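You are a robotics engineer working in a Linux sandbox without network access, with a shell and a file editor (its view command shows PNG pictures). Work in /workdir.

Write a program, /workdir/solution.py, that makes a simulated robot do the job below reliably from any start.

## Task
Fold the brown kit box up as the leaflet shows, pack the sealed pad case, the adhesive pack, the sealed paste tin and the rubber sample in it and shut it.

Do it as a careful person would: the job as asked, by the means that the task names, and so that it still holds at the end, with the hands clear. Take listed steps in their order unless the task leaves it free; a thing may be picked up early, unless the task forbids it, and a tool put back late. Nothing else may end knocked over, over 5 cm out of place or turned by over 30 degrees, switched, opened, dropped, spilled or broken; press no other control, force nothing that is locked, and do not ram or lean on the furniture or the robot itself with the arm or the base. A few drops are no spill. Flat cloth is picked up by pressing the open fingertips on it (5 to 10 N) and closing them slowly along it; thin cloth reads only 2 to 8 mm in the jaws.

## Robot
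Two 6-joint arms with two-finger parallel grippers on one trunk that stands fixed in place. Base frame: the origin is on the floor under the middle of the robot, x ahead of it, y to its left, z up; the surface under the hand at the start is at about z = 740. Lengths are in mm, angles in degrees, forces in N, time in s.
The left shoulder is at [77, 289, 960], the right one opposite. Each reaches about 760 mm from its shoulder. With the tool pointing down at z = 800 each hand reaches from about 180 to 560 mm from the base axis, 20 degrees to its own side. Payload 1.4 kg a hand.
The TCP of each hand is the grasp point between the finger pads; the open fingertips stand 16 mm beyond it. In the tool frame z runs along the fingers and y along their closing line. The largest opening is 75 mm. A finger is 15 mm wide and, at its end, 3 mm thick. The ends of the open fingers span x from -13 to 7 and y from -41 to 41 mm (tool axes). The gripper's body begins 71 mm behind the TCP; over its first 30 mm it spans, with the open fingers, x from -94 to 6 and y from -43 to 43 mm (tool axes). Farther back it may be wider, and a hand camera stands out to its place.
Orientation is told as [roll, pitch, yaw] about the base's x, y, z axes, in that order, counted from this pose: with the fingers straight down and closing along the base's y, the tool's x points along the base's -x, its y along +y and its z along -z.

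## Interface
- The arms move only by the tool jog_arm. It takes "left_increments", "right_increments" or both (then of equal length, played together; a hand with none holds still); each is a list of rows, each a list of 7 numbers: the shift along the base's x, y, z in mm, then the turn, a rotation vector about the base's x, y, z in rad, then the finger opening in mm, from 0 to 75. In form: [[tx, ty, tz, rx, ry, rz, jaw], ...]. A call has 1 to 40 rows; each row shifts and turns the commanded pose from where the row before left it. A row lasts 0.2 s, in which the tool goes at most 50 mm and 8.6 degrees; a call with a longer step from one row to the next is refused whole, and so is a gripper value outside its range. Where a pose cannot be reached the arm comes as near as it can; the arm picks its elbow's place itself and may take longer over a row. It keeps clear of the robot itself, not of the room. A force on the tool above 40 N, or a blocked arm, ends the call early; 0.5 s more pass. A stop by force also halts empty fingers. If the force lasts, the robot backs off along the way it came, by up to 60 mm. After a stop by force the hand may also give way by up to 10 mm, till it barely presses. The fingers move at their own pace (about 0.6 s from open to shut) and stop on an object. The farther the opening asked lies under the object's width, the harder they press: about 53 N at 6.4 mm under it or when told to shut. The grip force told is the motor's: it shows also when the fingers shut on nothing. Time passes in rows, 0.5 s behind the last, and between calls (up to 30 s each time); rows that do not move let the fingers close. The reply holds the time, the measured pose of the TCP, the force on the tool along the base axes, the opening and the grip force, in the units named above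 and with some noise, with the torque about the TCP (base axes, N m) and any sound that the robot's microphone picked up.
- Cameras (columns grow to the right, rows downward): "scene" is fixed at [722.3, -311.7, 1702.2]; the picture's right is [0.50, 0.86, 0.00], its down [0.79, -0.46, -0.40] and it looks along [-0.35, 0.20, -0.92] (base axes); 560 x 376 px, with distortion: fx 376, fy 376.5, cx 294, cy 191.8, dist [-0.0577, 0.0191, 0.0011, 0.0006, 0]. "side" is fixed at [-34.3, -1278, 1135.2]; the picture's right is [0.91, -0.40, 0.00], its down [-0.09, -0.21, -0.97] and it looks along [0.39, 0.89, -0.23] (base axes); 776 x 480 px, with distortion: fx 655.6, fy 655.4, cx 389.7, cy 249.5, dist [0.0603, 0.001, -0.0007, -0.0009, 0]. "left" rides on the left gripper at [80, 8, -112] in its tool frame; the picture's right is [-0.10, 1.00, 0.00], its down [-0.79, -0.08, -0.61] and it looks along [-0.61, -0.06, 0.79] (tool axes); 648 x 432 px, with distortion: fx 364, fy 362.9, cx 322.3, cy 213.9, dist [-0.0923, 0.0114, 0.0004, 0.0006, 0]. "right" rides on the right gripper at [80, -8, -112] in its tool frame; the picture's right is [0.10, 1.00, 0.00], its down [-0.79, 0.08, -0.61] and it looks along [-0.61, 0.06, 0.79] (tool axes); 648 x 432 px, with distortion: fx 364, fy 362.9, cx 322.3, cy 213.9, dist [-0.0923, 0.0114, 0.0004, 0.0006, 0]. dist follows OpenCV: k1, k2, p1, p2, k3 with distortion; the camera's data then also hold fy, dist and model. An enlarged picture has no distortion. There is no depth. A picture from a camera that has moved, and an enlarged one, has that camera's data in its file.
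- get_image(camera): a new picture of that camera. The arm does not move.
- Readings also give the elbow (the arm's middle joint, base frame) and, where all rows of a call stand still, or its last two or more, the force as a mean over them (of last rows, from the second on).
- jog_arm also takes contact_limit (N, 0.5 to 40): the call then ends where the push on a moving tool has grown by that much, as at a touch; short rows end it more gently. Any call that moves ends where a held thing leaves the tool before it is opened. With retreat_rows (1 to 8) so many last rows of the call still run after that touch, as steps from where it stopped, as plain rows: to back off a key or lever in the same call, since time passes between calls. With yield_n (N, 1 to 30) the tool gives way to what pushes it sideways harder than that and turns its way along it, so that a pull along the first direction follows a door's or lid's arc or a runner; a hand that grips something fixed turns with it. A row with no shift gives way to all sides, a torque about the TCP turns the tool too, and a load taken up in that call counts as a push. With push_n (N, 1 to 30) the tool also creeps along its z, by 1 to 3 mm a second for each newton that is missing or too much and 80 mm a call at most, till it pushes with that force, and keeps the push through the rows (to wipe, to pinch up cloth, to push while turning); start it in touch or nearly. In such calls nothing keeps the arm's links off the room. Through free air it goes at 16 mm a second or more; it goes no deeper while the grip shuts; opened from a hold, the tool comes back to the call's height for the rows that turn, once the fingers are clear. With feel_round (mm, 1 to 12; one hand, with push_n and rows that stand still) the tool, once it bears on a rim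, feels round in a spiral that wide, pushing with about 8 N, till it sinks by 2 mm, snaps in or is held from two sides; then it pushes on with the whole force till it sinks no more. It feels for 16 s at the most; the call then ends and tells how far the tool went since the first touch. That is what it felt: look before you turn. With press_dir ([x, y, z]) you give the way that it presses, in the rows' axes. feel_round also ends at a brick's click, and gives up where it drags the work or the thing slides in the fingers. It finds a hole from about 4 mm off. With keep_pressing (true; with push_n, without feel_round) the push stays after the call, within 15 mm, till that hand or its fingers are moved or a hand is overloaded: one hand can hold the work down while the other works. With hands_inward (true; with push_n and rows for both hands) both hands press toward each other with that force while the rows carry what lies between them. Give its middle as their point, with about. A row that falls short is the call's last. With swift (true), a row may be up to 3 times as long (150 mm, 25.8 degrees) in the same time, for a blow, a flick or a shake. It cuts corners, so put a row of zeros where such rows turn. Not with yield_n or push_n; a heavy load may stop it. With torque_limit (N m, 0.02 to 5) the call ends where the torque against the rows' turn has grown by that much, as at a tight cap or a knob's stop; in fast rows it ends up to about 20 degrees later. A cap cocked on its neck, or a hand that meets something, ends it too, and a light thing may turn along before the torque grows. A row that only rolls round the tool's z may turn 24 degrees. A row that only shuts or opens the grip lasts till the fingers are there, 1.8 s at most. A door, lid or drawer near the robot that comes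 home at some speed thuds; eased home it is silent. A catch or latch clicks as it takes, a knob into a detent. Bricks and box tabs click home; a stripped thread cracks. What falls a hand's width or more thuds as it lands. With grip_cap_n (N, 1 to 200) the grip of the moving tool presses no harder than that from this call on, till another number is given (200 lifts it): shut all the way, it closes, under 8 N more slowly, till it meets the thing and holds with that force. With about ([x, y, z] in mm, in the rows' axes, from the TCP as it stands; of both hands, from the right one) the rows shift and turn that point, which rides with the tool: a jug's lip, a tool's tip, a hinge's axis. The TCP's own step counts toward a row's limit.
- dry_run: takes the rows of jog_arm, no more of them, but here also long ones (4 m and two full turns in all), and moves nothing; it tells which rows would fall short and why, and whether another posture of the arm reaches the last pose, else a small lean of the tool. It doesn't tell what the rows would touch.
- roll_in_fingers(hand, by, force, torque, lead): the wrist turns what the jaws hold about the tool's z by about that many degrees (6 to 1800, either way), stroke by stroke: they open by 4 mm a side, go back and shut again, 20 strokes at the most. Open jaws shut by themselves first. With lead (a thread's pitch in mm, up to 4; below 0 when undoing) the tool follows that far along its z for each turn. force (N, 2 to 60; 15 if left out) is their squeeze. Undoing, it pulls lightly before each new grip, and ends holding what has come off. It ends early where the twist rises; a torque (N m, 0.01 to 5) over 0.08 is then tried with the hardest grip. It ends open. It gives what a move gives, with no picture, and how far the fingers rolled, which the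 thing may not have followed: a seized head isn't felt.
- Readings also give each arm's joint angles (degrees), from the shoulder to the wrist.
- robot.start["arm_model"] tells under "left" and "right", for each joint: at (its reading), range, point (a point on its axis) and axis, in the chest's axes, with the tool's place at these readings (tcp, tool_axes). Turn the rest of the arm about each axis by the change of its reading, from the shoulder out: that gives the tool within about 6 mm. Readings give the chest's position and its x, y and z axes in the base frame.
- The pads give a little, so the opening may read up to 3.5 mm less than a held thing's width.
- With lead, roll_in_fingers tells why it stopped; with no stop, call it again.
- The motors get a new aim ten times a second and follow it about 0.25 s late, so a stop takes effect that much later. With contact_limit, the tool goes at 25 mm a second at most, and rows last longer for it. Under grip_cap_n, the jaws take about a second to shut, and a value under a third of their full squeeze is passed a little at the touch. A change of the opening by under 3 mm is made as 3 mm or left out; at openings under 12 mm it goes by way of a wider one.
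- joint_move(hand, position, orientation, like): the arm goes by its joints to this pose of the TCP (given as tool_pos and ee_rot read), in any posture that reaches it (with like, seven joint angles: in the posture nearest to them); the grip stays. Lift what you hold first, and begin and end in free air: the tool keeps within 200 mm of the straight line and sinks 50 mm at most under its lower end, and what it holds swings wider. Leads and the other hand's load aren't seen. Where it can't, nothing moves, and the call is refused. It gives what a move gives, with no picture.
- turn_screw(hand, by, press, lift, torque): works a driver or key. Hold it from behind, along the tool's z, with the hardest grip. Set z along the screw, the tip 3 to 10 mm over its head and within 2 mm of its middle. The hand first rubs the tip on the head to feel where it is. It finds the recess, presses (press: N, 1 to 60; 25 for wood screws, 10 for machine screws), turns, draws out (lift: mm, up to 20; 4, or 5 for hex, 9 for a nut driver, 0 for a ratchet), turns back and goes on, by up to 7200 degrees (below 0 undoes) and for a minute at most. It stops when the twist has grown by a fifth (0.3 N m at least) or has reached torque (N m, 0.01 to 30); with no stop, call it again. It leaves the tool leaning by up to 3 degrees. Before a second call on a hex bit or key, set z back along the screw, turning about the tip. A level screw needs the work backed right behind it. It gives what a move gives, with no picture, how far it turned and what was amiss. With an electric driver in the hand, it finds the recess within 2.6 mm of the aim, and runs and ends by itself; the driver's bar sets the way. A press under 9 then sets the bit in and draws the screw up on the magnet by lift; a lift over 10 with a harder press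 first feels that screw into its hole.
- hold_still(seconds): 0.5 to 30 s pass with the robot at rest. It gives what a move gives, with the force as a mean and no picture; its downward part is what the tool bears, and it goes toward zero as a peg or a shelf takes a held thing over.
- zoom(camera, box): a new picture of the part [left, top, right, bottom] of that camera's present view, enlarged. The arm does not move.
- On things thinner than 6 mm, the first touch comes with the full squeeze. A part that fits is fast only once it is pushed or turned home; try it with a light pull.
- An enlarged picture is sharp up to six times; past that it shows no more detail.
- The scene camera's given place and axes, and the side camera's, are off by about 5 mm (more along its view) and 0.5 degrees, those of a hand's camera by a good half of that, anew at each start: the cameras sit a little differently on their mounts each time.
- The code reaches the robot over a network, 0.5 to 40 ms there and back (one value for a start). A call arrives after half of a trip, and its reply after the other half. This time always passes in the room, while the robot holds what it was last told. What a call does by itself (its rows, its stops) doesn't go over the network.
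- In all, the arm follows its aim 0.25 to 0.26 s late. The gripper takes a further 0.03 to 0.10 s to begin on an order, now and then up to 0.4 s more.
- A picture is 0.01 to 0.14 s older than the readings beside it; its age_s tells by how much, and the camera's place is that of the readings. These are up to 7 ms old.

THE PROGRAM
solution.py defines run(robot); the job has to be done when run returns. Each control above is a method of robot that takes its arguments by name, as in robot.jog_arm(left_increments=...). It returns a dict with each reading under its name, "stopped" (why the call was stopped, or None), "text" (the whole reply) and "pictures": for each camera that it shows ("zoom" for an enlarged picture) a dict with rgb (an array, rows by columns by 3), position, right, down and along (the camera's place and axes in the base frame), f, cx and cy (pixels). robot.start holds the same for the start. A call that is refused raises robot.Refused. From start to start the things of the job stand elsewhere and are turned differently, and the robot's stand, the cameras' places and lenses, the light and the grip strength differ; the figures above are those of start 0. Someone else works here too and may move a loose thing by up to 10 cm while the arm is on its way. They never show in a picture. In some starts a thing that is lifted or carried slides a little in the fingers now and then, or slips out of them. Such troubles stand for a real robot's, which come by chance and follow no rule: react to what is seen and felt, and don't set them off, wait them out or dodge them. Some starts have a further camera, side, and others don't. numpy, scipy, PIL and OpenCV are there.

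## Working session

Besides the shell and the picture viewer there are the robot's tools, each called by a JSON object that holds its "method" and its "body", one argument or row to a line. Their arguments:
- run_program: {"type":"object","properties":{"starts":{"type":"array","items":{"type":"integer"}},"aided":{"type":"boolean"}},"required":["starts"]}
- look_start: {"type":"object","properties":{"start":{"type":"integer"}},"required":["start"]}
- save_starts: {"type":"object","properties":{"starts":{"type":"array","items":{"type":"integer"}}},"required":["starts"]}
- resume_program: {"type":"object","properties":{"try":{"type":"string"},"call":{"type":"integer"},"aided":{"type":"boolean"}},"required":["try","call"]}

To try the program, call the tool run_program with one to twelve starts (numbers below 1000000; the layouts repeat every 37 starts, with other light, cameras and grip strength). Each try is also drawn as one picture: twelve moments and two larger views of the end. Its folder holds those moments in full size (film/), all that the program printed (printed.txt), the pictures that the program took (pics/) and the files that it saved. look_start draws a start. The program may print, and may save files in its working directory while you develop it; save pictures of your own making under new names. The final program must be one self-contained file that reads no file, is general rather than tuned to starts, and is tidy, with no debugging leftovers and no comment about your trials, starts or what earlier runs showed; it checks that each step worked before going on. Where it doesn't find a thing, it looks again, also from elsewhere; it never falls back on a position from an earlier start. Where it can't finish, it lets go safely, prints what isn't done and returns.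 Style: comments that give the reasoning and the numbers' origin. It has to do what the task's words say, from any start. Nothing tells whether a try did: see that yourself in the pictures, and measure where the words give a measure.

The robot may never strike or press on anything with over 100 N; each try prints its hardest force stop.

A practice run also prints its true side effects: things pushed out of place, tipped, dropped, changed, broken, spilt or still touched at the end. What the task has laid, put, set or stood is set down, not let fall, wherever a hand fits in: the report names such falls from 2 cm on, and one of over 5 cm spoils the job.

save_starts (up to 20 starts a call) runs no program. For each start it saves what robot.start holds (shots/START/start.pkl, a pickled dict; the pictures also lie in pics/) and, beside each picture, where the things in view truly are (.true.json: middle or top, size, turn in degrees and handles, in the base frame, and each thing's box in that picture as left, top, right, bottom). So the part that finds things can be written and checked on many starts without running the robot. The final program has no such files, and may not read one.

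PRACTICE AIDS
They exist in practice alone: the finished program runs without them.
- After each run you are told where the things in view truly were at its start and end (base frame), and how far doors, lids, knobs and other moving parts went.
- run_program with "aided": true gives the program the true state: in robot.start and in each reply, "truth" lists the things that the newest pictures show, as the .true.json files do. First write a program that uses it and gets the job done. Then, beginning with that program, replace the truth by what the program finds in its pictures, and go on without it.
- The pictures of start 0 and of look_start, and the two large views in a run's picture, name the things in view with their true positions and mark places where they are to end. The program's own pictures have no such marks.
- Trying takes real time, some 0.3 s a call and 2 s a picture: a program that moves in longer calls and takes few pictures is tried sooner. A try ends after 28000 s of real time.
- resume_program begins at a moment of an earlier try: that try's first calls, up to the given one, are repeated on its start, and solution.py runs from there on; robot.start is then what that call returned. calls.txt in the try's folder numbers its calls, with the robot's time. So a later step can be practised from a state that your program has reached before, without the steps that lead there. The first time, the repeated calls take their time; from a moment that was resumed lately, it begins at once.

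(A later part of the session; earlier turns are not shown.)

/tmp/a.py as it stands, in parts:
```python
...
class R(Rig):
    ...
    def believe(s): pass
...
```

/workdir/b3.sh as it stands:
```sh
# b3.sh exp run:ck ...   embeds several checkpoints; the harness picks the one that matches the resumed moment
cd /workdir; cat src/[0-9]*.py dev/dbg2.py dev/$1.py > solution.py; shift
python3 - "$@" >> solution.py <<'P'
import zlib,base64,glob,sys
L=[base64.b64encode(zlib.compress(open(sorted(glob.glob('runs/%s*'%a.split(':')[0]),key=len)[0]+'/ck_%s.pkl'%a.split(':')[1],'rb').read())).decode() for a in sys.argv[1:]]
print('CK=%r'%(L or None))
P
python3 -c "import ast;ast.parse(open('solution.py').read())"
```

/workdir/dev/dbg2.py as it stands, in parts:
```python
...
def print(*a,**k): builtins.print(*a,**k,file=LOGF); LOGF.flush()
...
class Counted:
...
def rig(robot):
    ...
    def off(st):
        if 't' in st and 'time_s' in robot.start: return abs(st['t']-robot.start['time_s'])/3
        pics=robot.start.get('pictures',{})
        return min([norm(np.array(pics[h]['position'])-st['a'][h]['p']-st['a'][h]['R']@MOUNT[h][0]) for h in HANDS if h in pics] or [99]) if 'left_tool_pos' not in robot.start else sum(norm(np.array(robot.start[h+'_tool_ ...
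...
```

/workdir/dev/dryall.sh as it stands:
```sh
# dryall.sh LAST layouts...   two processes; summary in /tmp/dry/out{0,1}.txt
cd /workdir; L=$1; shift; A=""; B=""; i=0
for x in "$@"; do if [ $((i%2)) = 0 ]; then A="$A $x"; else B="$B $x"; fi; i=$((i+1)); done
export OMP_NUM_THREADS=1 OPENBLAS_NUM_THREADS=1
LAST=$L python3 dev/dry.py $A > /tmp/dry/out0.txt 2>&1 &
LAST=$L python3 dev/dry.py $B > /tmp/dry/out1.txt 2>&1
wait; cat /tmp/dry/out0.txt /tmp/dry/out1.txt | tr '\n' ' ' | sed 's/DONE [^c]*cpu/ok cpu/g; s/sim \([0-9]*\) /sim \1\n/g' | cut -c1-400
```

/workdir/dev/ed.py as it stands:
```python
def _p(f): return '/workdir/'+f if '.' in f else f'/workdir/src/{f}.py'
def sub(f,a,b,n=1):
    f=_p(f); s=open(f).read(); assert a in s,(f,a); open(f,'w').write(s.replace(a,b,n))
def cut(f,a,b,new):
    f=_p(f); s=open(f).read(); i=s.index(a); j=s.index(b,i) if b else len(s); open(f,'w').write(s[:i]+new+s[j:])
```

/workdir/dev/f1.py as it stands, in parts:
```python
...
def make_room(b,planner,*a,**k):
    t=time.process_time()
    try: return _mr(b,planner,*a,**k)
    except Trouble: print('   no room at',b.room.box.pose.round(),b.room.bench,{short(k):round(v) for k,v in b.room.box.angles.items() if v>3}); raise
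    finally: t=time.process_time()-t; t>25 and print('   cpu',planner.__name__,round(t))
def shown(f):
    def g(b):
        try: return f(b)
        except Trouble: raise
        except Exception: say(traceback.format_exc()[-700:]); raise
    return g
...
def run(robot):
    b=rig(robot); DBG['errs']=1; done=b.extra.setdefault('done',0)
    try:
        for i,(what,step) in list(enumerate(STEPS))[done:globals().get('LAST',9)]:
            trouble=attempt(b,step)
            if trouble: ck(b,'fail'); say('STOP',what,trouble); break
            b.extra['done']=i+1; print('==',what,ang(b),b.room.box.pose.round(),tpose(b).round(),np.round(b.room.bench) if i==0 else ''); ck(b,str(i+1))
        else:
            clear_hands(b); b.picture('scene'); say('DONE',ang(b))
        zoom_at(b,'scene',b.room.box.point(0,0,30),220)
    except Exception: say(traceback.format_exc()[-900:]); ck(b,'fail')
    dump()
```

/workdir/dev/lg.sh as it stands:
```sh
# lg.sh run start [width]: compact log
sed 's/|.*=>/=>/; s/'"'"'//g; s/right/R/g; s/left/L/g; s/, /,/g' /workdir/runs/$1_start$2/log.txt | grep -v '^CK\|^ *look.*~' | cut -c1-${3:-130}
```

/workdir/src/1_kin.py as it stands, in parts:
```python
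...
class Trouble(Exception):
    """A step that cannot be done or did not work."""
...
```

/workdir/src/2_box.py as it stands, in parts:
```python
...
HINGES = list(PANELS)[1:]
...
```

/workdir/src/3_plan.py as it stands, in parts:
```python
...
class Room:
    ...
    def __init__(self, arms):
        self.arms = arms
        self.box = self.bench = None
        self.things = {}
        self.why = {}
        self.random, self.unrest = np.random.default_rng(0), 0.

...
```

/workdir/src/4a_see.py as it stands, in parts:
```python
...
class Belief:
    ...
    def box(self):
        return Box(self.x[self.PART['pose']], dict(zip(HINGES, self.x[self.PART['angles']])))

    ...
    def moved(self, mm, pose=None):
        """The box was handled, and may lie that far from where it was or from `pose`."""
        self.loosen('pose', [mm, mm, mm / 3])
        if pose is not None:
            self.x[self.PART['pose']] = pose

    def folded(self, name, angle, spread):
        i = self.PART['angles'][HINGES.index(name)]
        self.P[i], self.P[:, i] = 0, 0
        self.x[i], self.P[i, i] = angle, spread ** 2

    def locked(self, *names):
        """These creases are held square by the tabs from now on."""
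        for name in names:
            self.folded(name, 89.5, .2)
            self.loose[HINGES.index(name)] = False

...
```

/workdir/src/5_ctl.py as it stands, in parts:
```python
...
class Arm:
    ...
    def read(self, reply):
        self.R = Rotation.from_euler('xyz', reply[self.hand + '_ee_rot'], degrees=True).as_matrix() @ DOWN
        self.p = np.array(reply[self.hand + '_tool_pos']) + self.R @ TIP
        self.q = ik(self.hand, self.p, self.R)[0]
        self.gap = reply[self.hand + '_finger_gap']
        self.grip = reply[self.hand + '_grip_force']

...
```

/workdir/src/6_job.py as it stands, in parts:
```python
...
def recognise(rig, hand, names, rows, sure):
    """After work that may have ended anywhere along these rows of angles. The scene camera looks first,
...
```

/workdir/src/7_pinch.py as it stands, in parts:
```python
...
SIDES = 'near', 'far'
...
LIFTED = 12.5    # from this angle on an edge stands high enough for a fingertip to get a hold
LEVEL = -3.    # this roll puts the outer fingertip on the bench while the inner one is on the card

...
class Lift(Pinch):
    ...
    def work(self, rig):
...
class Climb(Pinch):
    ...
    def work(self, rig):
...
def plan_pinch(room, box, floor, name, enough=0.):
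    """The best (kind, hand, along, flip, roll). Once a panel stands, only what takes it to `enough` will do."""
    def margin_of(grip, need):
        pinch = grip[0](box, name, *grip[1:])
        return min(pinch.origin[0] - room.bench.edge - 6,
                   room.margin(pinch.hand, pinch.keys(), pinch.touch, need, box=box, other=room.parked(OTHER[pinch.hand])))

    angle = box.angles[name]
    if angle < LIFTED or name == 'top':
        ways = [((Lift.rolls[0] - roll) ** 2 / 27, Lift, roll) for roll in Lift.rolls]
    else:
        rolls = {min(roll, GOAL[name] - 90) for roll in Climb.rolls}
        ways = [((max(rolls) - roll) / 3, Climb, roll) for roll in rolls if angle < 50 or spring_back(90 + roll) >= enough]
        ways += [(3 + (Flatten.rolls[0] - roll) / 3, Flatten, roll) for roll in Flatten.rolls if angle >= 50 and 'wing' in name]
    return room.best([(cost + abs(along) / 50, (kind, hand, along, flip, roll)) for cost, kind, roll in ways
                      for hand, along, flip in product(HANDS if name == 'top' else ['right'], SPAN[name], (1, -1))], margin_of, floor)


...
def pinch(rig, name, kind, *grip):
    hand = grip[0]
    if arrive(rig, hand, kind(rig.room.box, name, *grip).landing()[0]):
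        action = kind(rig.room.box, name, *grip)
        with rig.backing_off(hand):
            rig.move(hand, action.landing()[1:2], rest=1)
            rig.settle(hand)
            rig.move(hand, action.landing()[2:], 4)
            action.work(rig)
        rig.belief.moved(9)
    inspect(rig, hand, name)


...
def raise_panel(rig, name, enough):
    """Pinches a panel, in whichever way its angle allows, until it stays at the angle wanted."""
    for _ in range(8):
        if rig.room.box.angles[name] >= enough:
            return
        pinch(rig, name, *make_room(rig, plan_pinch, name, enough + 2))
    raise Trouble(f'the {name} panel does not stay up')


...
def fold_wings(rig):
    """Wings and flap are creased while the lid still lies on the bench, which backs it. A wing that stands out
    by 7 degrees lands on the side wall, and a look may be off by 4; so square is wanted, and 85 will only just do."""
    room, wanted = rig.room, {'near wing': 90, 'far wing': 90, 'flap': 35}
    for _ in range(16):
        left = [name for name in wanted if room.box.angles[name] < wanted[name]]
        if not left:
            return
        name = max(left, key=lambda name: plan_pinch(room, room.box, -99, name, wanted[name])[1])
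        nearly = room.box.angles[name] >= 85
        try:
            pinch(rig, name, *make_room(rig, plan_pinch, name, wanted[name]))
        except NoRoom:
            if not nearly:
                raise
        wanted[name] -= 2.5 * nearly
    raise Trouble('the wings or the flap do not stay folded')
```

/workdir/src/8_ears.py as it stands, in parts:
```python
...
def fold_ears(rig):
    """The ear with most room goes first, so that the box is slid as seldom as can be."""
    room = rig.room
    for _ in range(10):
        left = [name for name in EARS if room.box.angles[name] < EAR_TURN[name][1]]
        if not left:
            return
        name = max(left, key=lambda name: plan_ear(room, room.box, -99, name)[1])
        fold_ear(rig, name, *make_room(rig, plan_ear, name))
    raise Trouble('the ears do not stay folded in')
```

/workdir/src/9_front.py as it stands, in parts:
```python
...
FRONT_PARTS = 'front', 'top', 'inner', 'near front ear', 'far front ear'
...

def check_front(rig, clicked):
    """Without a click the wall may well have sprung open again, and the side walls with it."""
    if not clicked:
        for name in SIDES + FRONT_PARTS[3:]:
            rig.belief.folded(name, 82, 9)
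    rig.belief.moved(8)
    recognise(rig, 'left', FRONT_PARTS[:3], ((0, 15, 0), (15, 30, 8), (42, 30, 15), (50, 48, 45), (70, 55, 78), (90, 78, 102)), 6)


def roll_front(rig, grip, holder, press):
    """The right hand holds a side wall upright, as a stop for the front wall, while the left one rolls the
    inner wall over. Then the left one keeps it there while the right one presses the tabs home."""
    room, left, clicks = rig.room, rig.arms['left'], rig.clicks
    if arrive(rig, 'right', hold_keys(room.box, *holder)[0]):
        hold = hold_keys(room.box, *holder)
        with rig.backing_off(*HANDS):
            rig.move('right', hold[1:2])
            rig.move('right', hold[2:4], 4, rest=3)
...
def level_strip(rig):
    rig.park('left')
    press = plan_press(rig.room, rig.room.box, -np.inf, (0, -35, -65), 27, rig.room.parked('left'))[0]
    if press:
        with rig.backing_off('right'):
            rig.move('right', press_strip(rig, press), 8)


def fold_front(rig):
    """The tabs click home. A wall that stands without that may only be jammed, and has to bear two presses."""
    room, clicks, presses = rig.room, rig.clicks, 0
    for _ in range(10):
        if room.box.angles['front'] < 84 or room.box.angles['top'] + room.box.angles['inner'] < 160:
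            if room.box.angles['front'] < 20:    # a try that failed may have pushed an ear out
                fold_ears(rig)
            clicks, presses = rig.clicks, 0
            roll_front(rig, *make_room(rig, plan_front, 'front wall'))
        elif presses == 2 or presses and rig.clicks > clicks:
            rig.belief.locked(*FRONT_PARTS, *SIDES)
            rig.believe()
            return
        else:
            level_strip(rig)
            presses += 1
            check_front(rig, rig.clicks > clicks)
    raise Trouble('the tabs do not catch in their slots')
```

View /tmp/m.png

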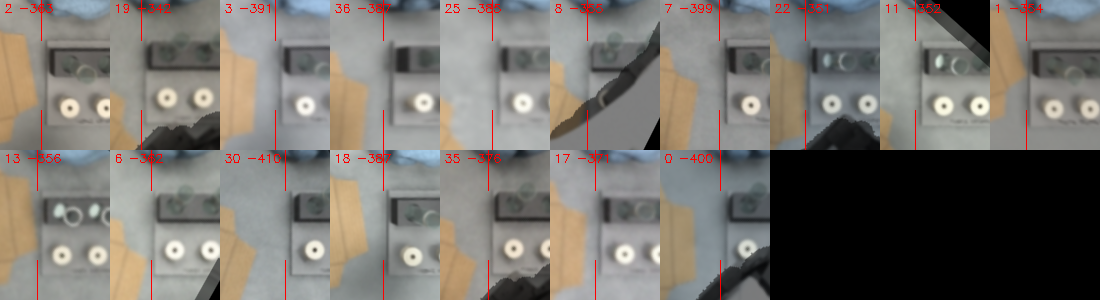

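```bash
cd /workdir; for i in 19 11; do sed 's/|.*=>/=>/; s/'"'"'//g' /tmp/dry/log$i.txt | grep -v '^CK\|^ \|^l\|^r[0-9]' | cut -c1-48 | tr '\n' ';' | sed 's/  */ /g; s/right/R/g; s/ => [^;]*//g' | cut -c1-1500; echo; echo; done; grep "^CK 4" runs/102_start38/log.txt; sed -i "s/\[done:globals().get('LAST',9)\]/[done:globals().get('LAST',done+globals().get('MORE',9))]/" dev/f1.py; sh b3.sh f1 102_start82:3 102_start38:4; echo "MORE=1" >> solution.py
```

```text
Lift far (R, 60, 1, 40);Climb far (R, 60, 1, 59);Lift near (R, 0, 1, 40);Climb near (R, 0, 1, 34);shift [ 405. -245. -30.] (near, 0, 1, 0);Lift top (R, -50, 1, 40);== raise the side walls top=15 near=73 far=90 ff;ear fbe (R, 1, 0) (-35, 40, 45, 40, -60);ear nbe (R, -1, 30) (-72, 125, 0, 25, -60) =;ear nfe (R, -1, 0) None;carry pad case[405. -2. -73.] True left 15 46 -;shift [ 431. -230. 0.] (near, 0, 1, 0);ear ffe (R, 1, 15) (-35, 125, 45, 55, -35) =;== fold the ears in top=15 near=73 nfe=76 nbe=94;shift [ 435. -225. -12.] (near, 0, 1, 0);roll_front (-55, -28) (-50, 1, -30) (60, 0, 20, ;== roll the front wall over front=90 top=90 inne;Lift fw (R, -30, 1, 40);Climb fw (R, -30, -1, 56);shift [ 440. -219. 0.] (near, 0, 1, 0);Lift nw (R, 30, 1, 40);Climb nw (R, 30, 1, 34);Flatten nw (R, 30, 1, 35);Flatten nw (R, 30, 1, 35);shift [ 351. -219. 0.] (far, 0, 1, 0);Flatten fw (R, 30, 1, 40);shift [ 387. -169. 0.] (far, 0, 1, 0);Lift flap (R, 55, -1, 40);Climb flap (R, 0, -1, 2);== fold the wings and the flap front=90 top=90 i;== raise the lid front=90 top=90 inner=90 back=4;shift [ 387. -119. 0.] (near, 0, 1, 0);carry pad case[351. 58. -30.] False left 25 46 ;carry adhesive pack[502. 68. 128.] False left 2;carry paste tin[411. 107. 39.] False left 15 46;carry rubber sample[ 654. 72. -179.] True left;carry rubber sample[431.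 58. 338.] False R ;== pack the four things front=90 top=90 inner=90;tuck_lid -28 -15 n540 [ 387. -119. 0.];== shut the lid front=90 top=90 inner=90 back=87;DONE fr


Lift far (R, 0, -1, 40);Climb far (R, 0, -1, 59);Lift near (R, 0, 1, 40);Climb near (R, 0, 1, 46);shift [ 408. -178. 0.] (near, 0, 1, 0);Lift top (R, -50, 1, 40);== raise the side walls top=15 near=81 far=90 ff;ear nbe (R, -1, 0) (35, 125, 0, 25, -60);ear fbe (R, 1, 0) (-35, 125, 0, 25, -60);shift [ 398. -172. -12.] (near, 0, 1, 0);ear ffe (R, 1, 30) (-35, 125, 45, 55, -35) =;shift [ 359. -161. -12.] (far, 0, -1, 0);ear nfe (left, -1, 15) (35, -170, 0, 0, 0);== fold the ears in top=15 near=81 nfe=76 nbe=94;shift [ 398. -166. -12.] (far, 0, -1, 0);roll_front (-15, -28) (-50, 1, -30) (74, 10, 20,;== roll the front wall over front=90 top=90 inne;Lift fw (R, -30, 1, 40);Climb fw (R, -30, 1, 40);shift [ 409. -178. 0.] (near, 0, 1, 0);Lift nw (R, 0, -1, 40);Climb nw (R, 30, 1, 40);Flatten nw (R, 30, 1, 40);Flatten nw (R, 30, 1, 40);shift [ 320. -155. 10.] (far, 0, 1, 0);Flatten fw (R, 30, 1, 40);Flatten fw (R, 30, 1, 35);shift [374. -94. 0.] (far, 0, 1, 0);Lift flap (R, 55, -1, 40);Climb flap (R, 0, -1, 2);== fold the wings and the flap front=90 top=90 i;== raise the lid front=90 top=90 inner=90 back=4;carry pad case[450. 86. 147.] False left 15 46 ;carry adhesive pack[ 633. 199. -162.] False lef;carry paste tin[363. 70. 165.] False R 15 4;carry rubber sample[547. 133. 40.] False left 1;== pack the four things front=90 top=90 inner=90;tuck_lid -15 -15 n515 [374. -94. 0.];== shut the lid front=90 top=90 inner=90 back=87;DONE front=90 top=90 inner=90 back=87 lid=88 fla;


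CK 4 313 t658
```

{"method": "resume_program", "body": {
  "try": "102_start82",
  "call": 221,
  "aided": true
}}

```text
start 82: the program ran to its end; ended at 632 s after 89 calls; force stops 0; side effects: none; picture: runs/103_start82/film.png
truly, at the start (base frame, mm): brown kit box middle [367.0, -127.0, 741.0], turned 162.0 degrees; sealed pad case middle [493.0, 134.0, 749.0], turned 45.0 degrees; brown kit box inside top [366.0, -129.0, 743.0], turned 162.0 degrees; adhesive pack middle [385.0, 173.0, 750.0], turned -73.0 degrees; sealed paste tin middle [254.0, 153.0, 749.0], turned 1.0 degrees; rubber sample middle [270.0, 235.0, 749.0], turned -53.0 degrees; brown kit box right side middle [254.0, -91.0, 741.0], turned to 0.0 degrees (shut 90.0, open 0.0); brown kit box inner wall middle [419.0, 37.0, 741.0], turned to -0.0 degrees (shut 90.0, open 0.0); brown kit box right front ear middle [289.0, 16.0, 741.0], turned to -0.0 degrees (shut 90.0, open 0.0); brown kit box wall top middle [410.0, 9.0, 741.0], turned to -0.0 degrees (shut 90.0, open 0.0); brown kit box front wall middle [401.0, -19.0, 741.0], turned to -0.0 degrees (shut 90.0, open 0.0); brown kit box right back ear middle [220.0, -198.0, 741.0], turned to 0.0 degrees (shut 90.0, open 0.0); brown kit box back wall middle [332.0, -235.0, 741.0], turned to -0.0 degrees (shut 90.0, open 0.0); brown kit box left side middle [479.0, -163.0, 741.0], turned to 0.0 degrees (shut 90.0, open 0.0); brown kit box left front ear middle [513.0, -56.0, 741.0], turned to -0.0 degrees (shut 90.0, open 0.0); brown kit box right lid wing middle [196.0, -308.0, 741.0], turned to 0.0 degrees (shut 90.0, open 0.0)
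truly, at the end (base frame, mm): brown kit box middle [394.0, -121.0, 742.0], turned 167.0 degrees; sealed pad case middle [493.0, 134.0, 749.0], turned 45.0 degrees; brown kit box inside top [394.0, -123.0, 743.0], turned 167.0 degrees; adhesive pack middle [385.0, 173.0, 750.0], turned -73.0 degrees; sealed paste tin middle [254.0, 153.0, 749.0], turned 1.0 degrees; rubber sample middle [270.0, 235.0, 749.0], turned -53.0 degrees; bored stopper middle [330.0, -518.0, 762.0], turned -90.0 degrees; bored stopper middle [330.0, -588.0, 762.0], turned -90.0 degrees; ageing tube middle [415.0, -518.0, 803.0], turned -90.0 degrees; ageing tube middle [415.0, -588.0, 803.0], turned -90.0 degrees; brown kit box lid flap middle [324.0, -438.0, 742.0], turned to 0.1 degrees (shut 90.0, open 0.0); bored stopper middle [330.0, -658.0, 762.0], turned -90.0 degrees; tube board middle [370.0, -588.0, 759.0], turned -90.0 degrees; ageing tube middle [415.0, -658.0, 803.0], turned -90.0 degrees; brown kit box right lid wing middle [240.0, -317.0, 742.0], turned to 0.2 degrees (shut 90.0, open 0.0); brown kit box lid middle [346.0, -337.0, 741.0], turned to 0.0 degrees (shut 90.0, open 0.0)
truly, parts that move: brown kit box right side turns from 90 (shut) to 0 (open) degrees: 0 at the start, 0 to 129 on the way, 89.2 at the end; brown kit box inner wall turns from 90 (shut) to 0 (open) degrees: -0 at the start, -0.1 to 109.5 on the way, 89.6 at the end; brown kit box right front ear turns from 90 (shut) to 0 (open) degrees: -0 at the start, -0 to 150.4 on the way, 89.6 at the end; brown kit box wall top turns from 90 (shut) to 0 (open) degrees: -0 at the start, -0.1 to 89.6 on the way, 89.6 at the end; brown kit box front wall turns from 90 (shut) to 0 (open) degrees: -0 at the start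, -0.2 to 90.5 on the way, 89.5 at the end; brown kit box right back ear turns from 90 (shut) to 0 (open) degrees: 0 at the start, 0 to 165 on the way, 92.8 at the end; brown kit box back wall turns from 90 (shut) to 0 (open) degrees: -0 at the start, -0.7 to 0.5 on the way, -0 at the end; brown kit box left side turns from 90 (shut) to 0 (open) degrees: 0 at the start, 0 to 149 on the way, 89.2 at the end
DONE front=90 top=90 inner=90 near=89 nfe=90 nbe=93 far=89 ffe=90 fbe=92
```

{"method": "resume_program", "body": {
  "try": "102_start38",
  "call": 313,
  "aided": true
}}

```text
start 38: the program ran to its end; ended at 951 s after 167 calls; force stops 0; side effects: none; picture: runs/104_start38/film.png
truly, at the start (base frame, mm): brown kit box middle [487.0, -228.0, 741.0], turned -161.0 degrees; sealed pad case middle [615.0, 25.0, 749.0], turned 4.0 degrees; brown kit box inside top [488.0, -230.0, 743.0], turned -161.0 degrees; adhesive pack middle [528.0, 100.0, 750.0], turned 77.0 degrees; sealed paste tin middle [696.0, 97.0, 749.0], turned -62.0 degrees; rubber sample middle [408.0, 78.0, 749.0], turned -39.0 degrees; brown kit box right front ear middle [339.0, -161.0, 741.0], turned to -0.0 degrees (shut 90.0, open 0.0); brown kit box right side middle [376.0, -267.0, 741.0], turned to 0.0 degrees (shut 90.0, open 0.0); brown kit box front wall middle [450.0, -121.0, 741.0], turned to -0.0 degrees (shut 90.0, open 0.0); brown kit box wall top middle [440.0, -93.0, 741.0], turned to -0.0 degrees (shut 90.0, open 0.0); brown kit box inner wall middle [430.0, -65.0, 741.0], turned to -0.0 degrees (shut 90.0, open 0.0); brown kit box right back ear middle [413.0, -374.0, 741.0], turned to 0.0 degrees (shut 90.0, open 0.0); brown kit box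 left front ear middle [562.0, -83.0, 741.0], turned to -0.0 degrees (shut 90.0, open 0.0); brown kit box back wall middle [525.0, -335.0, 741.0], turned to -0.0 degrees (shut 90.0, open 0.0); brown kit box left side middle [599.0, -189.0, 741.0], turned to 0.0 degrees (shut 90.0, open 0.0); brown kit box left back ear middle [636.0, -295.0, 741.0], turned to 0.0 degrees (shut 90.0, open 0.0)
truly, at the end (base frame, mm): brown kit box middle [426.0, -109.0, 742.0], turned 156.0 degrees; sealed pad case middle [615.0, 25.0, 749.0], turned 4.0 degrees; brown kit box inside top [426.0, -111.0, 743.0], turned 156.0 degrees; adhesive pack middle [528.0, 100.0, 750.0], turned 77.0 degrees; sealed paste tin middle [696.0, 97.0, 749.0], turned -62.0 degrees; rubber sample middle [408.0, 78.0, 749.0], turned -39.0 degrees; brown kit box lid flap middle [299.0, -399.0, 759.0], turned to 52.4 degrees (shut 90.0, open 0.0); brown kit box right lid wing middle [258.0, -281.0, 762.0], turned to 96.0 degrees (shut 90.0, open 0.0); brown kit box left lid wing middle [413.0, -349.0, 762.0], turned to 98.0 degrees (shut 90.0, open 0.0); brown kit box lid middle [337.0, -312.0, 741.0], turned to 0.0 degrees (shut 90.0, open 0.0); bored stopper middle [483.0, -627.0, 762.0], turned -88.0 degrees; bored stopper middle [485.0, -697.0, 762.0], turned -88.0 degrees; ageing tube middle [568.0, -624.0, 803.0], turned -88.0 degrees; bored stopper middle [487.0, -767.0, 762.0], turned -88.0 degrees; brown kit box back wall middle [381.0, -213.0, 742.0], turned to -0.0 degrees (shut 90.0, open 0.0); ageing tube middle [570.0, -694.0, 803.0], turned -88.0 degrees
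truly, parts that move: brown kit box right front ear turns from 90 (shut) to 0 (open) degrees: -0 at the start, -1.2 to 148.9 on the way, 89.6 at the end; brown kit box right side turns from 90 (shut) to 0 (open) degrees: 0 at the start, 0 to 123.4 on the way, 89.5 at the end; brown kit box front wall turns from 90 (shut) to 0 (open) degrees: -0 at the start, -0.2 to 90.5 on the way, 89.5 at the end; brown kit box wall top turns from 90 (shut) to 0 (open) degrees: -0 at the start, -0.1 to 98.3 on the way, 91.1 at the end; brown kit box inner wall turns from 90 (shut) to 0 (open) degrees: -0 at the start, -0.1 to 109.4 on the way, 88.1 at the end; brown kit box right back ear turns from 90 (shut) to 0 (open) degrees: 0 at the start, -1 to 166.5 on the way, 92.4 at the end; brown kit box left front ear turns from 90 (shut) to 0 (open) degrees: -0 at the start, -28.7 to 150.3 on the way, 89.6 at the end; brown kit box back wall turns from 90 (shut) to 0 (open) degrees: -0 at the start, -1.6 to 2.2 on the way, -0 at the end
DONE front=90 top=91 inner=88 flap=52 near=90 nfe=90 nbe=92 nw=96 far=89 ffe=90 fbe=92 fw=98
```

```bash
cd /workdir; grep -v "^CK" runs/103_start82/log.txt | sed 's/   look[^|]*$//' | cut -c1-520; sh dev/lg.sh 104 38 150
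```

```text
ck off [0.0, 75.9]
shift [ 388. -120.  -12.] ('far', 50, 1, 0) | 75/0/88 2/57/89 2/57/88 2/57/88 2/58/90 75/0/88 75/0/88 => 88 d 69 -5 -12 t469
roll_front (-35, -15) (-50, 1, -30) (60, 20, 20, -90, 18) n234 [ 390. -121.  -12.]
    r75 0,1,18 | r2 -0,1,18 | r2 -0,1,18 | 
l0 -0,1,18 | l0 -0,1,18 | l0 3,6,30 | l0 14,11,37 | l0 36,6,26 | l0 64,5,24 | l16 90,5,24 | l36 90,11,34 | l36 90,24,42 | l34 90,64,42 | l51 90,61,36 | l45 90,68,52 | l35 89,76,65 | l23 90,87,74 |   ! 256 move left: r 5 (left): the held thing left the tool; the commanded pose is now t
l13 90,71,104 | l12 90,70,105 | l9 90,71,110 | r2 90,71,110 | r75 90,71,109 | r75 90,71,109 | r0 90,71,109 | 
r0 90,71,109 | r0 90,72,109 |    SOUND heard click, click 541.0
l10 90,85,95 | l12 90,85,94 | l34 90,85,94 | r0 90,85,94 | l34 90,85,94 | 



=> 90,85,94 d 1 0 -1 t578




== roll the front wall over front=90 top=90 inner=90 near=89 nfe=90 nbe=93 far=89 ffe=90 fbe=92 [ 390. -118.  -13.] [ 394. -121.  -13.] 
DONE front=90 top=90 inner=90 near=89 nfe=90 nbe=93 far=89 ffe=90 fbe=92
ck off [75.9,0.0]
Lift nw (R,0,1,34) => 17 d -1 0 0 t686
Climb nw (R,0,1,28) => 68 d -4 0 1 t720
Flatten nw (R,0,1,30) => 96 d 1 0 0 t760
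shift [ 425. -186.    0.] (near,0,1,0) => 90 d -37 12 0 t776
Lift fw (R,-30,-1,40) => 19 d -2 0 1 t799
Climb fw (R,-30,-1,59) => 87 d 2 -2 0 t832
Lift flap (R,0,-1,40) => 16 d 0 -3 0 t855
Climb flap (R,0,-1,2) => 53 d -1 10 1 t882
shift [ 434. -114.  -24.] (near,0,1,0) => 90 d 8 69 -26 t910
Flatten fw (R,-30,-1,30) => 98 d -8 4 0 t948
== fold the wings and the flap front=90 top=91 inner=88 flap=52 near=90 nfe=90 nbe=92 nw=96 far=89 ffe=90 fbe=92 fw=98 [ 427. -111.  -24.] [ 426. -109
DONE front=90 top=91 inner=88 flap=52 near=90 nfe=90 nbe=92 nw=96 far=89 ffe=90 fbe=92 fw=98
```

```bash
cd /workdir; sh b3.sh f1 102_start82:3; cat >> solution.py <<'P'
MORE=1
_sk=strip_keys
def strip_keys(box,along,lean,roll,spin,force): return _sk(box,along,lean,roll,spin,7 if force==18 else force)
P
for s in 76 77 80 81 87 93 96 99 110; do echo "--- $s"; sh dev/lg.sh 102 $s 170 | grep -E '^ *!|Backing|anew|no room|cpu|SOUND heard thud| d (-?[0-9]{2,} -?[0-9]+|-?[0-9]+ -?[0-9]{2,}) ' | grep -v '^shift\|Climb flap\|held thing' | sed 's/; the commanded pose.*//; s/^Backing off. [LR] hand.*//' | grep . ; done
```

```text
--- 76
  ! 117 move R: r 4 (R): the force on the tool passed its limit at 40 N (the rea
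Climb near (R,0,1,28) => 11 d 18 0 -2 t209
=> 90,88,91 d 12 -1 -1 t646
Backing off. the near wing panel was not caught
Climb nw (R,0,1,34) => 19 d 29 -3 1 t835
  ! 454 move R: r 4 (R): the force on the tool passed its limit at 40 N (the rea
Backing off. the near wing panel was not caught
Climb nw (R,0,-1,34) => 13 d 22 6 3 t890
  ! 509 move R: r 3 (R): the force on the tool passed its limit at 40 N (the rea
Climb nw (R,0,1,40) => 42 d 15 3 1 t953
--- 77
--- 80
   cpu plan_front 98
--- 81
  ! 531 move R: r 3 (R): the force on the tool passed its limit at 40 N (the rea
--- 87
  ! 85 move R: r 4 (R): the force on the tool passed its limit at 42 N (the rea
Climb near (R,0,1,34) => 41 d 32 -2 -2 t152
Climb near (R,0,-1,28) => 61 d 10 1 -1 t187
l23 90,98,57 | l23 90,98,57 | l15 90,78,90 | l13 90,73,97 | Backing off. the inner wall did not go down
Backing off. the near wing panel was not caught
Climb nw (R,0,-1,34) => 13 d 13 5 4 t1006
   cpu plan_ear 28
  ! 643 inspect R: R out of reach,approached as far as the arm can: row 7 (row 7: 
   no room at [ 380. -252.  -13.] Bench(edge=np.float64(257.6867231163964),back=np.float64(604.6867231163965),R=np.float64(-617.4517059229302),end=np.float64(-58.22870910
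--- 93
  ! 156 shift R: r 2 (R): the arm was blocked
r75 90,70,110 | Backing off. R hand: R hand out of reach,approached as far as the arm can: row 4 (row 4: the arm would meet the other arm; short by 10.0 mm and 0.0 degree
Backing off. the far wing panel was not caught
Climb fw (R,-30,-1,46) => 12 d -14 14 -4 t907
Backing off. the far wing panel was not caught
Backing off. the far wing panel was not caught
   no room at [ 423. -168.    0.] Bench(edge=np.float64(297.70591438581323),back=np.float64(644.7059143858132),R=np.float64(-584.1202661987577),end=np.float64(-4.12026619
--- 96
--- 99
   cpu plan_ear 29
l23 90,97,56 | l23 90,97,59 | l17 89,81,85 | l16 89,79,89 | Backing off. the inner wall did not go down
=> 52,55,45 d 11 0 0 t694
=> 90,89,91 d 10 0 0 t800
Flatten nw (R,0,1,30) => 69 d 15 3 2 t1018
   no room at [ 443. -133.   -0.] Bench(edge=np.float64(359.69206682958816),back=np.float64(706.6920668295882),R=np.float64(-535.838941039994),end=np.float64(44.161058960
   no room at [ 443. -135.   -0.] Bench(edge=np.float64(359.69206682958816),back=np.float64(706.6920668295882),R=np.float64(-535.838941039994),end=np.float64(44.161058960
--- 110
   cpu plan_pick 36
```

{"method": "resume_program", "body": {
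  "try": "102_start82",
  "call": 221,
  "aided": true
}}

```text
start 82: the program ran to its end; ended at 2824 s after 988 calls; force stops 2, the hardest at 40 N; side effects: none; picture: runs/105_start82/film.png
truly, at the start (base frame, mm): brown kit box middle [367.0, -127.0, 741.0], turned 162.0 degrees; sealed pad case middle [493.0, 134.0, 749.0], turned 45.0 degrees; brown kit box inside top [366.0, -129.0, 743.0], turned 162.0 degrees; adhesive pack middle [385.0, 173.0, 750.0], turned -73.0 degrees; sealed paste tin middle [254.0, 153.0, 749.0], turned 1.0 degrees; rubber sample middle [270.0, 235.0, 749.0], turned -53.0 degrees; brown kit box right side middle [254.0, -91.0, 741.0], turned to 0.0 degrees (shut 90.0, open 0.0); brown kit box inner wall middle [419.0, 37.0, 741.0], turned to -0.0 degrees (shut 90.0, open 0.0); brown kit box right front ear middle [289.0, 16.0, 741.0], turned to -0.0 degrees (shut 90.0, open 0.0); brown kit box wall top middle [410.0, 9.0, 741.0], turned to -0.0 degrees (shut 90.0, open 0.0); brown kit box front wall middle [401.0, -19.0, 741.0], turned to -0.0 degrees (shut 90.0, open 0.0); brown kit box right back ear middle [220.0, -198.0, 741.0], turned to 0.0 degrees (shut 90.0, open 0.0); brown kit box back wall middle [332.0, -235.0, 741.0], turned to -0.0 degrees (shut 90.0, open 0.0); brown kit box left side middle [479.0, -163.0, 741.0], turned to 0.0 degrees (shut 90.0, open 0.0); brown kit box left front ear middle [513.0, -56.0, 741.0], turned to -0.0 degrees (shut 90.0, open 0.0); brown kit box right lid wing middle [196.0, -308.0, 741.0], turned to 0.0 degrees (shut 90.0, open 0.0)
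truly, at the end (base frame, mm): brown kit box middle [414.0, -110.0, 742.0], turned -180.0 degrees; sealed pad case middle [493.0, 134.0, 749.0], turned 45.0 degrees; brown kit box inside top [414.0, -112.0, 743.0], turned -180.0 degrees; adhesive pack middle [385.0, 173.0, 750.0], turned -73.0 degrees; sealed paste tin middle [254.0, 153.0, 749.0], turned 1.0 degrees; rubber sample middle [270.0, 235.0, 749.0], turned -53.0 degrees; bored stopper middle [330.0, -518.0, 762.0], turned -90.0 degrees; bored stopper middle [330.0, -588.0, 762.0], turned -90.0 degrees; ageing tube middle [415.0, -518.0, 803.0], turned -90.0 degrees; ageing tube middle [415.0, -588.0, 803.0], turned -90.0 degrees; bored stopper middle [330.0, -658.0, 762.0], turned -90.0 degrees; tube board middle [370.0, -588.0, 759.0], turned -90.0 degrees; ageing tube middle [415.0, -658.0, 803.0], turned -90.0 degrees; brown kit box lid flap middle [415.0, -435.0, 742.0], turned to 0.1 degrees (shut 90.0, open 0.0); brown kit box right lid wing middle [307.0, -335.0, 742.0], turned to 0.5 degrees (shut 90.0, open 0.0); brown kit box lid middle [415.0, -331.0, 741.0], turned to 0.0 degrees (shut 90.0, open 0.0)
truly, parts that move: brown kit box right side turns from 90 (shut) to 0 (open) degrees: 0 at the start, 0 to 91.9 on the way, 91.1 at the end; brown kit box inner wall turns from 90 (shut) to 0 (open) degrees: -0 at the start, -0 to 118.2 on the way, 85.9 at the end; brown kit box right front ear turns from 90 (shut) to 0 (open) degrees: -0 at the start, -0 to 90.3 on the way, 89.6 at the end; brown kit box wall top turns from 90 (shut) to 0 (open) degrees: -0 at the start, -0 to 94.7 on the way, 93.3 at the end; brown kit box front wall turns from 90 (shut) to 0 (open) degrees: -0 at the start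, -0 to 90.5 on the way, 89.5 at the end; brown kit box right back ear turns from 90 (shut) to 0 (open) degrees: 0 at the start, 0 to 92.9 on the way, 92.4 at the end; brown kit box back wall turns from 90 (shut) to 0 (open) degrees: -0 at the start, -1.4 to 0.5 on the way, -0 at the end; brown kit box left side turns from 90 (shut) to 0 (open) degrees: 0 at the start, 0 to 89.9 on the way, 89.8 at the end
DONE front=90 top=93 inner=86 near=91 nfe=90 nbe=92 far=90 ffe=90 fbe=91
```

```bash
cd /workdir; python3 - <<'P'
import re
T=open('runs/105_start82/log.txt').read()
for m in re.finditer(r'^roll_front (.*?) n(\d+) (\[.*?\])(.*?)=> (\S+) d (.*?) t(\d+)',T,re.S|re.M):
    body=m.group(4); tail=re.findall(r'([lr]\d+) (-?\d+,-?\d+,-?\d+)|(click)|(Backing off.{0,70})',body)
    s=' '.join(c or d or a+':'+b.split(',',1)[1] for a,b,c,d in tail); i=s.rfind('r75')
    print(m.group(2),m.group(1).replace(' ',''),s[i+4:][:230],'=>',m.group(5),m.group(6))
P
grep "^  !" runs/105_start82/log.txt | grep -v "held thing" | cut -c1-130 | head
```

```text
234 (-35,-15)(-50,1,-30)(60,20,20,-90,18) 70,110 r0:70,111 r0:70,111 r0:70,110 l11:70,108 l11:70,107 l35:68,94 l0:60,71 l0:60,71 l0:67,95 l0:60,73 r0:39,66 l35:39,66 => 52,39,66 -14 27 -16
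299 (-55,-15)(-50,1,-30)(74,10,20,-90,18) 66,114 r0:66,114 r0:66,114 r0:66,114 l13:68,107 l13:70,109 l35:70,109 l0:58,75 l0:58,75 l0:58,92 l0:57,75 r0:39,67 l35:39,67 => 52,39,67 -22 28 -19
345 (-35,-28)(-50,1,-30)(60,10,20,90,18) 64,116 r0:64,116 r0:64,116 r0:64,116 l10:66,113 l13:66,109 l35:65,97 l0:61,74 l0:61,74 l0:51,93 l0:38,68 r0:38,68 l35:38,68 => 52,38,68 -1 60 -7
406 (-15,-28)(-50,1,-30)(74,10,20,-90,18) 64,116 r0:64,116 r0:64,116 r0:64,116 l10:67,112 l13:67,109 l35:66,97 l0:58,76 l0:58,76 l0:59,95 l0:53,84 r0:39,68 l35:39,68 => 52,39,68 -23 45 -25
462 (-15,-28)(-50,1,-30)(74,10,20,-90,18) 64,116 r0:64,116 r0:64,116 r0:64,116 l10:67,113 l11:68,110 l36:65,97 l0:56,76 l0:56,76 l0:54,91 Backing off. left hand: stopped in row 9 (left hand): the force on the tool passe l0:54,91 l0:41,74 r0:41,74 r0:39,68 => 52,39,68 -23 52 -26
531 (-15,-28)(-50,1,-30)(74,10,20,-90,18) 63,117 r0:63,117 r0:63,117 r0:63,117 l10:67,112 l13:67,109 l35:64,96 l0:58,77 l0:58,76 l0:61,96 l0:60,78 r0:39,68 l35:39,68 => 52,39,68 -23 40 -23
589 (-15,-28)(-50,1,-30)(74,10,20,-90,18) 64,116 r0:64,116 r0:64,116 r0:64,116 l9:69,111 l13:68,107 l35:66,95 l0:59,76 l0:59,76 l0:61,96 l0:60,78 r0:38,68 l35:38,68 => 52,38,68 -24 39 -22
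653 (-15,-28)(-50,1,-30)(74,10,20,-90,18) 64,116 r0:64,116 r0:64,116 r0:64,116 l10:67,112 l13:67,109 l35:65,97 l0:58,77 l0:58,76 l0:55,92 Backing off. left hand: stopped in row 9 (left hand): the force on the tool passe l0:55,92 l0:41,74 r0:41,74 r0:39,69 => 52,39,69 -22 52 -28
715 (-15,-28)(-50,1,-30)(74,10,20,-90,18) 62,118 r0:61,118 r0:61,118 r0:62,118 l9:68,112 l13:67,108 l35:65,96 l0:59,76 l0:58,76 l0:69,74 l0:62,73 r0:39,68 l35:39,68 => 52,39,68 1 -2 -2
765 (-15,-28)(-50,1,-30)(74,10,20,-90,18) 63,116 r0:63,116 r0:63,116 r0:63,116 l9:68,112 l13:68,108 l35:65,97 l0:56,77 l0:56,76 l0:61,98 l0:54,87 r0:39,68 l35:39,68 => 52,39,68 -19 44 -24
829 (-15,-28)(-50,1,-30)(74,10,20,-90,18) 63,116 r0:63,116 r0:63,116 r0:63,116 l10:67,113 l14:67,108 l35:65,97 l0:56,77 l0:56,77 l0:58,94 l0:58,77 r0:39,68 l35:39,68 => 52,39,68 -26 40 -24
894 (-15,-28)(-50,1,-30)(74,10,20,-90,18) 62,118 r0:62,118 r0:62,118 r0:62,117 l10:67,113 l11:68,110 l35:65,96 l0:56,77 l0:56,77 l0:56,97 l0:42,79 r0:39,69 l35:39,69 => 52,39,69 -18 49 -20
955 (-35,-15)(-50,1,-30)(60,20,20,-90,18) 64,116 r0:64,116 r0:64,116 r0:64,116 l10:66,113 l13:66,109 l35:65,98 l0:57,76 l0:57,76 l0:57,99 l0:47,85 r0:39,69 l35:39,69 => 52,39,69 2 40 -13
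1018 (-15,-28)(-50,1,-30)(74,10,20,-90,18) 63,117 r0:63,117 r0:63,117 r0:63,117 l10:67,113 l14:67,108 l35:65,97 l0:56,77 l0:56,77 l0:55,98 l0:44,82 r0:39,69 l35:39,69 => 52,39,69 -21 41 -20
1079 (-55,-15)(-50,1,-30)(74,10,20,-90,18) 71,109 r0:71,109 r0:71,109 r0:71,109 l9:71,109 l13:71,108 l35:71,108 l0:71,108 l0:71,108 click click l0:88,92 l0:89,90 r0:89,90 l35:89,90 => 90,89,90 6 1 0
1131 (-55,-15)(-50,1,-30)(74,10,20,-90,18) 92,87 => 90,92,87 6 -9 0
```

```bash
cd /workdir; for s in 102_start81 102_start110; do awk '/^roll_front/{n++} n==1' runs/$s/log.txt | grep -o "click.*\|look.*\|=>.*\|^shift.*|" | cut -c1-140; echo; done; awk '/^roll_front/{n++} n==15' runs/105_start82/log.txt | grep -o "click.*\|look.*\|=>.*" | cut -c1-140; sh dev/lg.sh 102 76 150 | sed -n '4,12p'; grep "Climb near\|Climb nw" runs/102_start76/log.txt runs/102_start87/log.txt | cut -d: -f2 | cut -c1-230
```

```text
click, click 588.1
look 289 right 0.97 inner:108/100~1 top:72/81~1
look 306 left 0.94 top:77/92~8 inner:105/87~8
look 308 left 0.92 inner:102/87~7 ffe:85/90~1
look 310 left 0.86 nfe:84/90~4 front:80/90~2 ffe:85/90~1
look 312 left 0.95 nfe:82/90~2 inner:101/87~8 ffe:85/90~1
=> 90,92,87 d 9 -4 -1 t653
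look 316 right 0.94 inner:100/87~6 nfe:81/90~1 ffe:85/90~1
look 327 left 0.94 top:58/92~10 nfe:82/90~1 ffe:85/90~1
look 329 left 0.95 nfe:82/90~1 ffe:85/90~1
look 331 left 0.94 nfe:82/90~1 top:79/92~7 inner:100/87~7 ffe:85/90~1
look 333 left 0.95 nfe:82/90~1 top:56/92~10 front:67/90~1 ffe:85/90~1

click, click 605.9
look 314 left 0.99 top:74/90~8 inner:115/90~8
look 316 left 0.99 inner:105/90~7
look 318 left 0.96 top:63/90~9
look 320 left 0.95 top:67/90~8
=> 90,90,90 d 4 -2 0 t640

look 1081 right 0.79 nfe:98/86~3 inner:109/69~1 top:58/39~2
look 1086 left 0.80 top:58/39~2 inner:109/69~1 ffe:60/85~5
look 1100 right 0.95 top:78/71~2
click, click 2608.2
look 1125 left 1.00 top:51/89~10
look 1127 left 0.92 top:76/89~8 inner:109/90~8
look 1129 left 0.96 top:74/89~8 inner:111/90~8
look 1131 left 0.97 top:72/89~8 inner:114/90~7 front:77/90~1
=> 90,89,90 d 6 1 0 t2640
Climb far (R,60,1,56) => 87 d 3 2 0 t142
shift [418. -94.   0.] (far,50,1,0) => 87 d 41 21 -10 t162
Lift near (R,0,1,34) => 16 d -3 0 0 t186
  ! 117 move R: r 4 (R): the force on the tool passed its limit at 40 N (the rea
Backing off. R hand: stopped in row 4 (R hand): the force on the tool passed its limit at 40 N (the readings are from after the stop); the commanded p
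Climb near (R,0,1,28) => 11 d 18 0 -2 t209
Lift near (R,0,1,34) => 22 d -3 1 1 t232
Climb near (R,-60,1,28) => 68 d 1 -2 -1 t268
Lift top (L,-50,1,28) => -0,5,0 d -1 3 0 t292
Climb near ('right', 0, 1, 28) | 69/0/16 69/0/16 0/46/4 0/47/4 0/46/11 => 11 d 18 0 -2 t209
Climb near ('right', -60, 1, 28) | 67/0/22 66/0/22 2/60/85 2/61/86 2/60/86 2/60/117 2/60/90 60/0/68 60/0/68 => 68 d 1 -2 -1 t268
Climb nw ('right', 0, 1, 34) | 62/0/18 62/0/18 13/60/12 9/59/19 6/59/26 75/0/19 75/0/19 => 19 d 29 -3 1 t835
Climb nw ('right', 0, -1, 34) | 63/0/19 63/0/19 75/0/19 75/0/19 => 19 d 0 0 0 t863
Climb nw ('right', 0, -1, 34) | 60/0/19 60/0/19 0/46/5 0/46/5 0/46/5 0/46/5 0/46/13 => 13 d 22 6 3 t890
Climb nw ('right', 0, 1, 40) | 60/0/24 60/1/24 2/60/84 75/0/42 75/0/42 => 42 d 15 3 1 t953
Climb nw ('right', 0, -1, 34) | 52/0/42 52/0/42 2/59/88 2/60/90 2/60/91 16/1/58 2/60/78 2/60/115 2/60/80 60/0/67 60/0/67 => 67 d 1 -2 1 t990
Climb near ('right', 0, 1, 34) | 68/0/19 69/0/19 2/55/84 75/0/41 75/0/41 => 41 d 32 -2 -2 t152
Climb near ('right', 0, -1, 28) | 59/0/41 59/1/41 2/55/86 2/55/88 2/55/89 16/1/63 2/55/79 2/55/106 2/55/80 60/0/61 60/0/61 => 61 d 10 1 -1 t187
Climb near ('right', 0, -1, 28) | 60/0/61 60/0/61 2/55/89 2/55/88 2/55/88 2/55/118 2/54/91 60/0/69 60/0/69 => 69 d 0 2 1 t217
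Climb nw ('right', 0, -1, 34) | 62/0/17 62/1/17 0/43/5 0/42/5 0/42/5 0/43/5 0/42/13 => 13 d 13 5 4 t1006
Climb nw ('right', 30, 1, 34) | 61/0/22 61/0/22 2/55/85 2/55/86 2/55/87 2/55/123 2/55/91 60/0/72 60/0/72 => 72 d -1 1 1 t1066
```

```bash
cd /workdir; cat > /tmp/e1.py <<'P'
exec(open('/workdir/dev/ed.py').read())
cut('9_front','def check_front','def roll_front','''def check_front(rig, clicked):
    """Without a click the wall may well have sprung open again, and the side walls with it."""
    rows = (50, 48, 45), (0, 15, 0), (15, 30, 8), (42, 30, 15), (70, 55, 78), (90, 78, 102)
    for name in FRONT_PARTS[:3] if clicked else SIDES + FRONT_PARTS[3:]:
        rig.belief.folded(name, *((89.5, 2) if clicked else (82, 9)))
    rig.belief.moved(8)
    recognise(rig, 'left', FRONT_PARTS[:3], rows[:1] if clicked else rows, 6)


''')
cut('9_front','def fold_front',None,'''def fold_front(rig):
    """The tabs click home. A wall that stands without that may only be jammed, and has to bear two presses."""
    room, clicks, presses = rig.room, rig.clicks, 0
    for _ in range(10):
        (front, top, inner), clicked = (room.box.angles[name] for name in FRONT_PARTS[:3]), rig.clicks > clicks
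        if front < 70 or not clicked and (front < 84 or top + inner < 160):
            if front < 20:    # a try that failed may have pushed an ear out
                fold_ears(rig)
            clicks, presses = rig.clicks, 0
            roll_front(rig, *make_room(rig, plan_front, 'front wall'))
            room.unrest += 1
        elif presses == 2 or presses and clicked:
            rig.belief.locked(*FRONT_PARTS, *SIDES)
            rig.believe()
            return
        else:
            level_strip(rig)
            presses += 1
            check_front(rig, rig.clicks > clicks)
    raise Trouble('the tabs do not catch in their slots')
''')
sub('7_pinch',"    if angle < LIFTED or name == 'top':\n","    if angle < (LIFTED if room.lifts[name] > 1 else WELL_LIFTED) or name == 'top':\n")
sub('7_pinch',"LEVEL = -3. ","WELL_LIFTED = 20.    # below this one the shutting fingers may slide the blank instead, so a second lift is worth it\nLEVEL = -3. ")
sub('7_pinch',"""            action.work(rig)
        rig.belief.moved(9)
""","""            action.work(rig)
        rig.room.lifts[name] = rig.room.lifts[name] + 1 if kind is Lift else 1
        rig.belief.moved(9)
""")
sub('3_plan',"        self.things = {}\n","        self.things, self.lifts = {}, dict.fromkeys(HINGES, 0)\n")
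sub('7_pinch','''    room = rig.room
    for slid in range(4):
''','''    room = rig.room
    if rig.reply.get('time_s', 0) > PATIENCE:
        raise Trouble('too many tries')
    for slid in range(4):
''')
sub('7_pinch',"LEVEL = -3. ","PATIENCE = 5000.    # seconds, about three times what the job takes\nLEVEL = -3. ")
sub('7_pinch',"    for _ in range(8):\n        if rig.room.box.angles[name] >= enough","    for _ in range(9):\n        if rig.room.box.angles[name] >= enough")
sub('7_pinch',"for _ in range(16):","for _ in range(18):")
sub('dev/f1.py',"def shown(f):","PATIENCE=2500\ndef shown(f):")
P
python3 /tmp/e1.py; sed -n 1,30p src/1_kin.py; cat src/8_ears.py | sed -n 60,110p; sh b3.sh f1; (time sh dev/dryall.sh 9 0 33) 2>&1 | cut -c1-200
```

```text
"""Folds the kit box, packs the four things in it and shuts it.

Lengths are in mm, angles in degrees, forces in N, moments in N mm.
"""
from collections import namedtuple
from contextlib import contextmanager, suppress
from copy import copy, deepcopy
from itertools import product

import cv2
import numpy as np
from scipy.optimize import least_squares
from scipy.spatial.distance import cdist
from scipy.spatial.transform import Rotation

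HANDS = ('left', 'right')
SIDE = {'left': 1, 'right': -1}
OTHER = {'left': 'right', 'right': 'left'}
TABLE = 740.
EX, EY, UP = np.eye(3)


class Trouble(Exception):
    """A step that cannot be done or did not work."""


class Stopped(Trouble):
    """A move was ended early."""


    grip, score = room.best([(grip[2] / 10, grip) for grip in product(HANDS, (1, -1), (0, 15, 30))], margin_of, floor)
    return grip and (grip, pins[grip]), score


def turn_ear(rig, name, grip, press):
    hand, keys = grip[0], ear_keys(rig.room.box, name, *grip, press)
    rig.move(hand, keys[1:2])
    rig.move(hand, keys[2:3], 4, rest=3)
    if rig.arms[hand].gap < 1:
        raise Stopped(f'the {name} was not caught')
    rig.belief.folded(name, EAR_TURN[name][1] + 6, 10)
    rig.move(hand, keys[3:11], 14)
    rig.wait(7 if name in BACK_EARS else 3)
    rig.move(hand, keys[11:14], 14)
    rig.move(hand, keys[14:15], rest=2)
    rig.move(hand, keys[15:])


def fold_ear(rig, name, grip, pin):
    """The other hand pins the blank, which would otherwise turn along. Where there is no room for that,
    the turning hand presses harder."""
    room, hand, holder, wall = rig.room, grip[0], OTHER[grip[0]], PANELS[name].parent
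    with rig.backing_off(hand, holder):
        if pin is None:
            if arrive(rig, hand, ear_keys(room.box, name, *grip)[0]):
                turn_ear(rig, name, grip, 12)
        elif arrive(rig, holder, pin_keys(room.box, *pin)[0]):
            hold = pin_keys(room.box, *pin)
            rig.move(holder, hold[1:2])
            rig.move(holder, hold[2:], 4)
            rig.belief.moved(2)
            rig.travel(hand, ear_keys(room.box, name, *grip)[0], 1)
            rig.look(hand)
            turn_ear(rig, name, grip, 5)
            rig.move(holder, hold[1::-1])
    rig.belief.moved(8)
    rig.belief.folded(wall, room.box.angles[wall], 3)
    rig.park(holder)
    inspect(rig, hand, name, sure=3)


def fold_ears(rig):
    """The ear with most room goes first, so that the box is slid as seldom as can be."""
    room = rig.room
    for _ in range(10):
        left = [name for name in EARS if room.box.angles[name] < EAR_TURN[name][1]]
        if not left:
            return
        name = max(left, key=lambda name: plan_ear(room, room.box, -99, name)[1])
        fold_ear(rig, name, *make_room(rig, plan_ear, name))
    raise Trouble('the ears do not stay folded in')
0 DONE front=90 top=90 inner=90 back=87 lid=88 flap=75 near=90 nfe=90 nbe=94 nw=96 far=90 ffe=90 fbe=94 fw=96    cpu 114 sim 1108
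33 DONE front=90 top=90 inner=90 back=87 lid=88 flap=75 near=90 nfe=90 nbe=94 nw=95 far=90 ffe=90 fbe=94 fw=96    cpu 78 sim 1158

real	1m54.963s
user	3m10.502s
sys	0m0.908s
```

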